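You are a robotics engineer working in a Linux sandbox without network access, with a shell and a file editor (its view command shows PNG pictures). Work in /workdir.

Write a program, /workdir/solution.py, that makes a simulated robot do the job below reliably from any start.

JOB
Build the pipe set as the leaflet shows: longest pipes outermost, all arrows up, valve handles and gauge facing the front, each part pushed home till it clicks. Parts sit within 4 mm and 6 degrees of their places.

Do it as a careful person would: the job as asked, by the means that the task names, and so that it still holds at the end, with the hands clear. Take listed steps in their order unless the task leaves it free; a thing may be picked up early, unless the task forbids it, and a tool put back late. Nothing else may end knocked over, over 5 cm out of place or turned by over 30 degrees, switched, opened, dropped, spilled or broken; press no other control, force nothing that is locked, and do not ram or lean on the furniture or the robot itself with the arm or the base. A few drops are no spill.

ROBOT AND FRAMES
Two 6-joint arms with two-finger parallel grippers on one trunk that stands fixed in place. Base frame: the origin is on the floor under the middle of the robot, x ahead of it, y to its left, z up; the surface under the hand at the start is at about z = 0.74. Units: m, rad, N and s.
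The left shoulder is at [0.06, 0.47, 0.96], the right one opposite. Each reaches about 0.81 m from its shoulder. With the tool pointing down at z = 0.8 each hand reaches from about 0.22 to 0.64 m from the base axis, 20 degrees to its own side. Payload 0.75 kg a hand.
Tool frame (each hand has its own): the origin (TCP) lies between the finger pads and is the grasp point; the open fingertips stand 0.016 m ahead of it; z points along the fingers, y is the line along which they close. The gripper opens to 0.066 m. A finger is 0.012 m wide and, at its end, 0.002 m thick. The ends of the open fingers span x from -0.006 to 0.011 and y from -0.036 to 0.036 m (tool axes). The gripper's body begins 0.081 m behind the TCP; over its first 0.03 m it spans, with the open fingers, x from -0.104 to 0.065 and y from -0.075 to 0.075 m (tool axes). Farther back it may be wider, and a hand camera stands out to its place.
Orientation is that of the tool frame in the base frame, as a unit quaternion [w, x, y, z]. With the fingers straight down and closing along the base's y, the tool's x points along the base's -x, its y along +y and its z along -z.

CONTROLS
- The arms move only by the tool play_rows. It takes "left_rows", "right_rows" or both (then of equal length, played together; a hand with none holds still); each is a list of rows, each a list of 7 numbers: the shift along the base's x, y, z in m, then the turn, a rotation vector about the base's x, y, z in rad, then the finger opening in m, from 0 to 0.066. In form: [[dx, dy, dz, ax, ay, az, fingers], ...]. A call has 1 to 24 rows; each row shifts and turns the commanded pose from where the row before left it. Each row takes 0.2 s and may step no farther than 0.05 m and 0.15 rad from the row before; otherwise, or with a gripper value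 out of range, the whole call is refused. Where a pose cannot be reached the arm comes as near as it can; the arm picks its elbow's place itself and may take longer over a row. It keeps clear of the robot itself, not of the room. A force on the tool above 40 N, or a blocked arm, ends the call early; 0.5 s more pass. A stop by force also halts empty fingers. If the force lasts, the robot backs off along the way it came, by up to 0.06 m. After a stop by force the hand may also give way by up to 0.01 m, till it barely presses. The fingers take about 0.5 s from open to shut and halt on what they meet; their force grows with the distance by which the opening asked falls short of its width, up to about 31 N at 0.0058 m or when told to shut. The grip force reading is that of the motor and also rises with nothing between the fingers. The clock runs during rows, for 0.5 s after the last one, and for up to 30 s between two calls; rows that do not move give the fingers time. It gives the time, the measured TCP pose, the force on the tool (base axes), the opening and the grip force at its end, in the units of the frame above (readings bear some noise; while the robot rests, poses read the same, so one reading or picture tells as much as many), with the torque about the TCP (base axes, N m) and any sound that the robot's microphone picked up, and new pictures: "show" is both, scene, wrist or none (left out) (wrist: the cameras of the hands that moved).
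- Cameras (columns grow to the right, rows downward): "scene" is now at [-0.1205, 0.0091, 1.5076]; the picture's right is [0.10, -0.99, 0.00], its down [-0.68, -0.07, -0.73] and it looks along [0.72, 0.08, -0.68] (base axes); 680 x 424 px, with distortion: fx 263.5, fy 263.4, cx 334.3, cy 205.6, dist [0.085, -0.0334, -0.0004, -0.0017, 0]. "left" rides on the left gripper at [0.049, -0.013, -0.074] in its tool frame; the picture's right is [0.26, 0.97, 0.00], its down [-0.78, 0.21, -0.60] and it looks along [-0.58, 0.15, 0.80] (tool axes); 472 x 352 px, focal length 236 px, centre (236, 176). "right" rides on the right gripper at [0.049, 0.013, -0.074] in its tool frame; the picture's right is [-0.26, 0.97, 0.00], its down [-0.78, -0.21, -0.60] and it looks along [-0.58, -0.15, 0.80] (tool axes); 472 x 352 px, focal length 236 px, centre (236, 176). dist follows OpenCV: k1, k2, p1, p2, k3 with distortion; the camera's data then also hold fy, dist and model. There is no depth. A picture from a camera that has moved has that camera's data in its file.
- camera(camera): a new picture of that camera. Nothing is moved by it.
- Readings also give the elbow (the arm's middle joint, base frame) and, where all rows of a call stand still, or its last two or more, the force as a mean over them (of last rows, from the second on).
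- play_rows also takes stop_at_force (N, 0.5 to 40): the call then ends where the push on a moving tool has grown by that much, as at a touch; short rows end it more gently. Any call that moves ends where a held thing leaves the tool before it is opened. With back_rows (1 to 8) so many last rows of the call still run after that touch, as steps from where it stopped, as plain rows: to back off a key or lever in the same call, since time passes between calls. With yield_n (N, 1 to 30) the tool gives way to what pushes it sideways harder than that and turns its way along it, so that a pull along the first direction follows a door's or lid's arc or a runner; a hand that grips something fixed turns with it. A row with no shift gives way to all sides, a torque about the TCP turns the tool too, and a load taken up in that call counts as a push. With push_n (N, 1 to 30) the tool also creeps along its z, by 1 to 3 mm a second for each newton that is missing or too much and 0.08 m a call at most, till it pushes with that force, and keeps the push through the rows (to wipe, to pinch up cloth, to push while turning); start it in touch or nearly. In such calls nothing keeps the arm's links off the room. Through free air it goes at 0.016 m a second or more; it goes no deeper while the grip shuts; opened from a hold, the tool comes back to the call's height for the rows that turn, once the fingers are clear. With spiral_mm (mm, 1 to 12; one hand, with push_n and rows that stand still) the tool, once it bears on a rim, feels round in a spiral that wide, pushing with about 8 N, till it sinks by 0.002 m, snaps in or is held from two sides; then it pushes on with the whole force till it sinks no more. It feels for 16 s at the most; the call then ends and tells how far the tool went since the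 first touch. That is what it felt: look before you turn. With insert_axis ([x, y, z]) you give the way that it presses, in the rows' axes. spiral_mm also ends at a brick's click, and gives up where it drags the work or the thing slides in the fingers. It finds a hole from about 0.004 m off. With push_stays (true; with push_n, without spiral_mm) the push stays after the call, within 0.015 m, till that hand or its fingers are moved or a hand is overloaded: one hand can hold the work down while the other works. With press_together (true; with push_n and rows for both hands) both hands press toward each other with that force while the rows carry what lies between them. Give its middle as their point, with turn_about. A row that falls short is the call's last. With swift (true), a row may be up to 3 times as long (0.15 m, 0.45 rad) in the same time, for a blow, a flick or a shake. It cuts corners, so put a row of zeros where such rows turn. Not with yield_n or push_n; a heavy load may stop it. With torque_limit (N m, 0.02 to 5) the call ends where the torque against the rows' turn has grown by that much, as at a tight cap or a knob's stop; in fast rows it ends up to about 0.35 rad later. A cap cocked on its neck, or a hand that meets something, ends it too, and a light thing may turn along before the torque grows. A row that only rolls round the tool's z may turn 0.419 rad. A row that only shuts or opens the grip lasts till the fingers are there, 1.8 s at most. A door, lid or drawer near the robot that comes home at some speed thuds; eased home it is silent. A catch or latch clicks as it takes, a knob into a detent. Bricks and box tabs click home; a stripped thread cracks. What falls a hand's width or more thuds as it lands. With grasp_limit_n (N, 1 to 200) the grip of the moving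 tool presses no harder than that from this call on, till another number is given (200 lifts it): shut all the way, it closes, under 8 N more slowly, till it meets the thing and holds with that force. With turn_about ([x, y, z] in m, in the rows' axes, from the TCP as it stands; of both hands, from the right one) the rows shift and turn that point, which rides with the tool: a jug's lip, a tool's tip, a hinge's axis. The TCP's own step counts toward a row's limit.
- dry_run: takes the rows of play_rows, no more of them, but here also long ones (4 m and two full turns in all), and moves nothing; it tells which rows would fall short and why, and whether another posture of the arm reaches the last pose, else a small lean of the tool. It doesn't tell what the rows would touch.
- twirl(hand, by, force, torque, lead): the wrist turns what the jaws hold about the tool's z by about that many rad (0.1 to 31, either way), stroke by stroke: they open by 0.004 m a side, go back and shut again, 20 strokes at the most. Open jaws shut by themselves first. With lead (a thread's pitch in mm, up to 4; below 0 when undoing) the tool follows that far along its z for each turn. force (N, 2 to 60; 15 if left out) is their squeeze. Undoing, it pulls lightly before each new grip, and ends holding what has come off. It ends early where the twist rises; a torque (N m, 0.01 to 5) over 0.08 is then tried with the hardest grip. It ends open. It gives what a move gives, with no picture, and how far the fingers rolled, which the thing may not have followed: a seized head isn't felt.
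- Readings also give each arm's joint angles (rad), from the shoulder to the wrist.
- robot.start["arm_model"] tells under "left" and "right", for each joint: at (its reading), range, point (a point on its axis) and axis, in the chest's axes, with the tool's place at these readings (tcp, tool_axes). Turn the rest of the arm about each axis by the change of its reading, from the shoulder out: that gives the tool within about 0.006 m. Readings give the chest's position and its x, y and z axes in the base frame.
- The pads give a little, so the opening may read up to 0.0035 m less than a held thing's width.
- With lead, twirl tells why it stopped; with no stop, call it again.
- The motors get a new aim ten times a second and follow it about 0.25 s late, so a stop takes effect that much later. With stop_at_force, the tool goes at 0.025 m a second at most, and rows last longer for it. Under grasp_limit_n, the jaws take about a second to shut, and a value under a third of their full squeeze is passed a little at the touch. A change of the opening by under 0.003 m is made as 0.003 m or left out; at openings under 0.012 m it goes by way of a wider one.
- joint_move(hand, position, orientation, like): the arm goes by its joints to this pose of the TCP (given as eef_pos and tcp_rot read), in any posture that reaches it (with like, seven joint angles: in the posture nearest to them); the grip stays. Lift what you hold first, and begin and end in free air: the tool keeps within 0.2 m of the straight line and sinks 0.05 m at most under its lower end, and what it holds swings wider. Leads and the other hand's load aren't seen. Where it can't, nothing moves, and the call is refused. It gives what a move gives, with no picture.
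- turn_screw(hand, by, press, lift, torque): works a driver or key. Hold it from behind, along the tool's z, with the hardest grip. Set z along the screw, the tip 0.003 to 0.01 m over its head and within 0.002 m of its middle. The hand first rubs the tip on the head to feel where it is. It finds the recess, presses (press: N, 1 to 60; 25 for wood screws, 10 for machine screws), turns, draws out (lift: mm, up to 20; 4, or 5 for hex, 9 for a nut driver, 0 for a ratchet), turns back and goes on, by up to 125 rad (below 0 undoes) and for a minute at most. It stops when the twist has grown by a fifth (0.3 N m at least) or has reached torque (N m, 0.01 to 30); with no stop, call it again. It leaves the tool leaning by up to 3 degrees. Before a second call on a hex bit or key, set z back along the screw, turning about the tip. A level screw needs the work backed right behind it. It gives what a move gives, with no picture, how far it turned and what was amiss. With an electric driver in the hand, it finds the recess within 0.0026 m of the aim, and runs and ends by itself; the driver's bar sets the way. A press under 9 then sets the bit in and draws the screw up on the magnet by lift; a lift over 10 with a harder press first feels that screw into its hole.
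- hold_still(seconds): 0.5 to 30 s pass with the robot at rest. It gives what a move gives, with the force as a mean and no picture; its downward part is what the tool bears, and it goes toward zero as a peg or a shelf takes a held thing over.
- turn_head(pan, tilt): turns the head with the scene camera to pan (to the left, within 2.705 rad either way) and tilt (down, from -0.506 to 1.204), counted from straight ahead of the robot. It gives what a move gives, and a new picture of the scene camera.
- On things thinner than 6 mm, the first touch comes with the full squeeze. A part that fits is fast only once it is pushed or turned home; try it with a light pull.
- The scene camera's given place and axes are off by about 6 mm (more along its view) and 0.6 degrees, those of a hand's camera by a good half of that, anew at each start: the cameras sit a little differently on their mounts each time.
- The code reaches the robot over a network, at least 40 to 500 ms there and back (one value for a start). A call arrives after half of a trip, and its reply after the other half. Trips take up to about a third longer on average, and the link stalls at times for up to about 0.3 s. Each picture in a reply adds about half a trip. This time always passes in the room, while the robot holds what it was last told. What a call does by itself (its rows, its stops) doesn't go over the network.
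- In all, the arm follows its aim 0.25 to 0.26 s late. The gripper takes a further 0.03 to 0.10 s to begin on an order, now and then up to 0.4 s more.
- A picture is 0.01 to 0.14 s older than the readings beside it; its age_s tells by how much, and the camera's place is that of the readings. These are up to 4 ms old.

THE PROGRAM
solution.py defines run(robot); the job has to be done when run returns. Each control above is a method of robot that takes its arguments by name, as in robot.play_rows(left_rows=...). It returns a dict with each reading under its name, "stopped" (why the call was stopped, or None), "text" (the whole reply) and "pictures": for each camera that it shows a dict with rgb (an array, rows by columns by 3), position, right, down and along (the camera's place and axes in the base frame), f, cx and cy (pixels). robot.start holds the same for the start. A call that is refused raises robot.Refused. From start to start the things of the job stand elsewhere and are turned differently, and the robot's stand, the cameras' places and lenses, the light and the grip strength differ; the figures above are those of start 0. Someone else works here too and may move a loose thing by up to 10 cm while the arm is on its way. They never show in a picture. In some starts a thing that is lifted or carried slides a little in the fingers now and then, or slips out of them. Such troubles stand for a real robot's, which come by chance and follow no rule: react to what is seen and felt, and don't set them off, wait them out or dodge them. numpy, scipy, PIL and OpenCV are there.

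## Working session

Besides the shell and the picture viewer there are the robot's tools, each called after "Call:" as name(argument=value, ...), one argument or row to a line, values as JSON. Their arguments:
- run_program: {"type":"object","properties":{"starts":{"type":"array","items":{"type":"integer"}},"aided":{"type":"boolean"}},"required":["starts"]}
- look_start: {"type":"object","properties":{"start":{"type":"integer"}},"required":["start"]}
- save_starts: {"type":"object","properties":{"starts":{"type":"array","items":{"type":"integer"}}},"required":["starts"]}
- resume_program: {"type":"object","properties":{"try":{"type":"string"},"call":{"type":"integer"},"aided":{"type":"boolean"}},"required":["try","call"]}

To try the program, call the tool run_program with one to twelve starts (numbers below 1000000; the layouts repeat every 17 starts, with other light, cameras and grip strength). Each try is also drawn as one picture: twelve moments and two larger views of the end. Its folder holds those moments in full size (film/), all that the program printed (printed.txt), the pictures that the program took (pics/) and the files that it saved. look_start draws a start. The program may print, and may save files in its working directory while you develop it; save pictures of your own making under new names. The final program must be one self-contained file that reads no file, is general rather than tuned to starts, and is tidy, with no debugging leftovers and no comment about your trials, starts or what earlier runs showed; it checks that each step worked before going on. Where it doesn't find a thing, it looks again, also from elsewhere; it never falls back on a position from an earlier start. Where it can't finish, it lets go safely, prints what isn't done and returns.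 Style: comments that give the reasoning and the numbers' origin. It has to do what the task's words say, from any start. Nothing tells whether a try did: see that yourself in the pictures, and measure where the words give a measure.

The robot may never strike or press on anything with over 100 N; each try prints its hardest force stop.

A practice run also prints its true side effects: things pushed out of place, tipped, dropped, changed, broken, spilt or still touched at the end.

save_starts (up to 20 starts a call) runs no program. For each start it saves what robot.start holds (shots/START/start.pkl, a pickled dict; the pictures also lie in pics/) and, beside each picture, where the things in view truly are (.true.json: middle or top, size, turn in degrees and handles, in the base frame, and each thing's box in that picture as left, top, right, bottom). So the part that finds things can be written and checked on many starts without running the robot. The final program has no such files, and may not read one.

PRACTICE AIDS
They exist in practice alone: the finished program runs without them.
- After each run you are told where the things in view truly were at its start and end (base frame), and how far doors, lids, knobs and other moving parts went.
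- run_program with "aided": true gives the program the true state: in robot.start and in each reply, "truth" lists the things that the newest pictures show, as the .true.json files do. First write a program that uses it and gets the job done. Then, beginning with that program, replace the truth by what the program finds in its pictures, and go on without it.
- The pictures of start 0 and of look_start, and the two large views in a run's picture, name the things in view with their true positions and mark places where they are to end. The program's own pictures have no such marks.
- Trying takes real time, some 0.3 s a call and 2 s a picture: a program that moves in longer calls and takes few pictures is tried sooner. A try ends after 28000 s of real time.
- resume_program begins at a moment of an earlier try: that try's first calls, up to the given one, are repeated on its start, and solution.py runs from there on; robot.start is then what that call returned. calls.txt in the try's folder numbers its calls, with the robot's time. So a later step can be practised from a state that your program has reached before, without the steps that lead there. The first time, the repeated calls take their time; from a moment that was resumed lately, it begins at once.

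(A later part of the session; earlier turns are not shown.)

View /workdir/v/b.png

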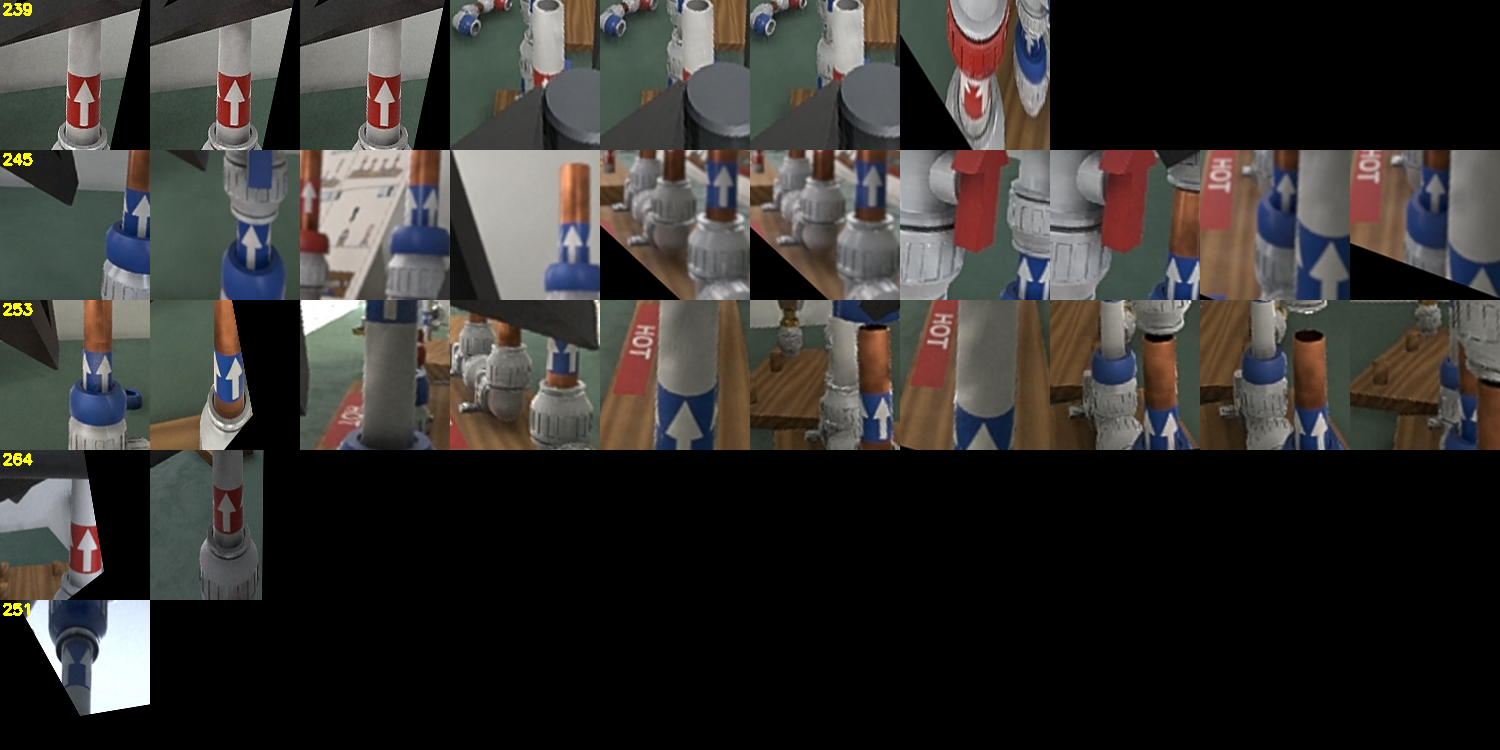

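```bash
cd /workdir; cmp solution.py dev/final_034.py && echo same; grep -n "print(" solution.py; grep -n -i "start [0-9]\|trial\|earlier run\|layout\|debug\|TODO" solution.py; sed -n 1,40p solution.py; sed -n '/^def run/,$p' solution.py
```

```text
same
2430:                print("Looking again: %s." % trouble)
2585:        print("Stopped: %s." % trouble)
2590:            print("Not done: the %s is not fitted." % part.name)
2592:            print("In doubt: the %s clicked, but looks %.0f mm and %.0f degrees off."
2594:    print("%d of %d parts have clicked home." % (sum(p.parent is p.base for p in fitter.parts), len(fitter.parts)))
"""Builds the push-fit pipe set of the leaflet with two soft arms and their hand cameras.

1. Both hands look over the table. The pictures calibrate the arms and show where everything is.
2. If the board bars the way to a part, or its sockets are out of reach, it is drawn aside.
3. Each part, in the leaflet's order, is looked at closely, picked up, passed to the other hand or
   set down where its grip has to change, lined up under both cameras and pushed till it clicks.
4. After any trouble the hands back off, the place is looked at again and the step is planned anew.
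"""
import itertools
import re
from contextlib import contextmanager, suppress
from dataclasses import dataclass, replace
from functools import cached_property

import cv2
import numpy as np
from scipy.ndimage import binary_erosion
from scipy.sparse.csgraph import dijkstra
from scipy.spatial import ConvexHull, cKDTree
from scipy.spatial.transform import Rotation

# ----------------------------------------------------------------------------------------------
# Poses. A pose is a 4 x 4 matrix; the helpers also take stacks of them. Units: m, rad, N.
# ----------------------------------------------------------------------------------------------

MM, DEG = 1e-3, np.pi / 180
X, Y, Z = np.eye(3)
RNG = np.random.default_rng(0)


def norm(v):
    return np.linalg.norm(v, axis=-1)


def unit(v):
    return v / (norm(v)[..., None] + 1e-12)


def rot(v):
    """Rotation vector to matrix."""
def run(robot):
    fitter = Fitter(robot)
    try:
        fitter.build()
    except Trouble as trouble:
        print("Stopped: %s." % trouble)
    finally:
        fitter.withdraw()
    for part in fitter.parts:
        if part.parent is not part.base:
            print("Not done: the %s is not fitted." % part.name)
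        elif part.off is not None and (norm(part.off[:3]) > 4 * MM or norm(part.off[3:]) > 6 * DEG):
            print("In doubt: the %s clicked, but looks %.0f mm and %.0f degrees off."
                  % (part.name, norm(part.off[:3]) / MM, norm(part.off[3:]) / DEG))
    print("%d of %d parts have clicked home." % (sum(p.parent is p.base for p in fitter.parts), len(fitter.parts)))
```

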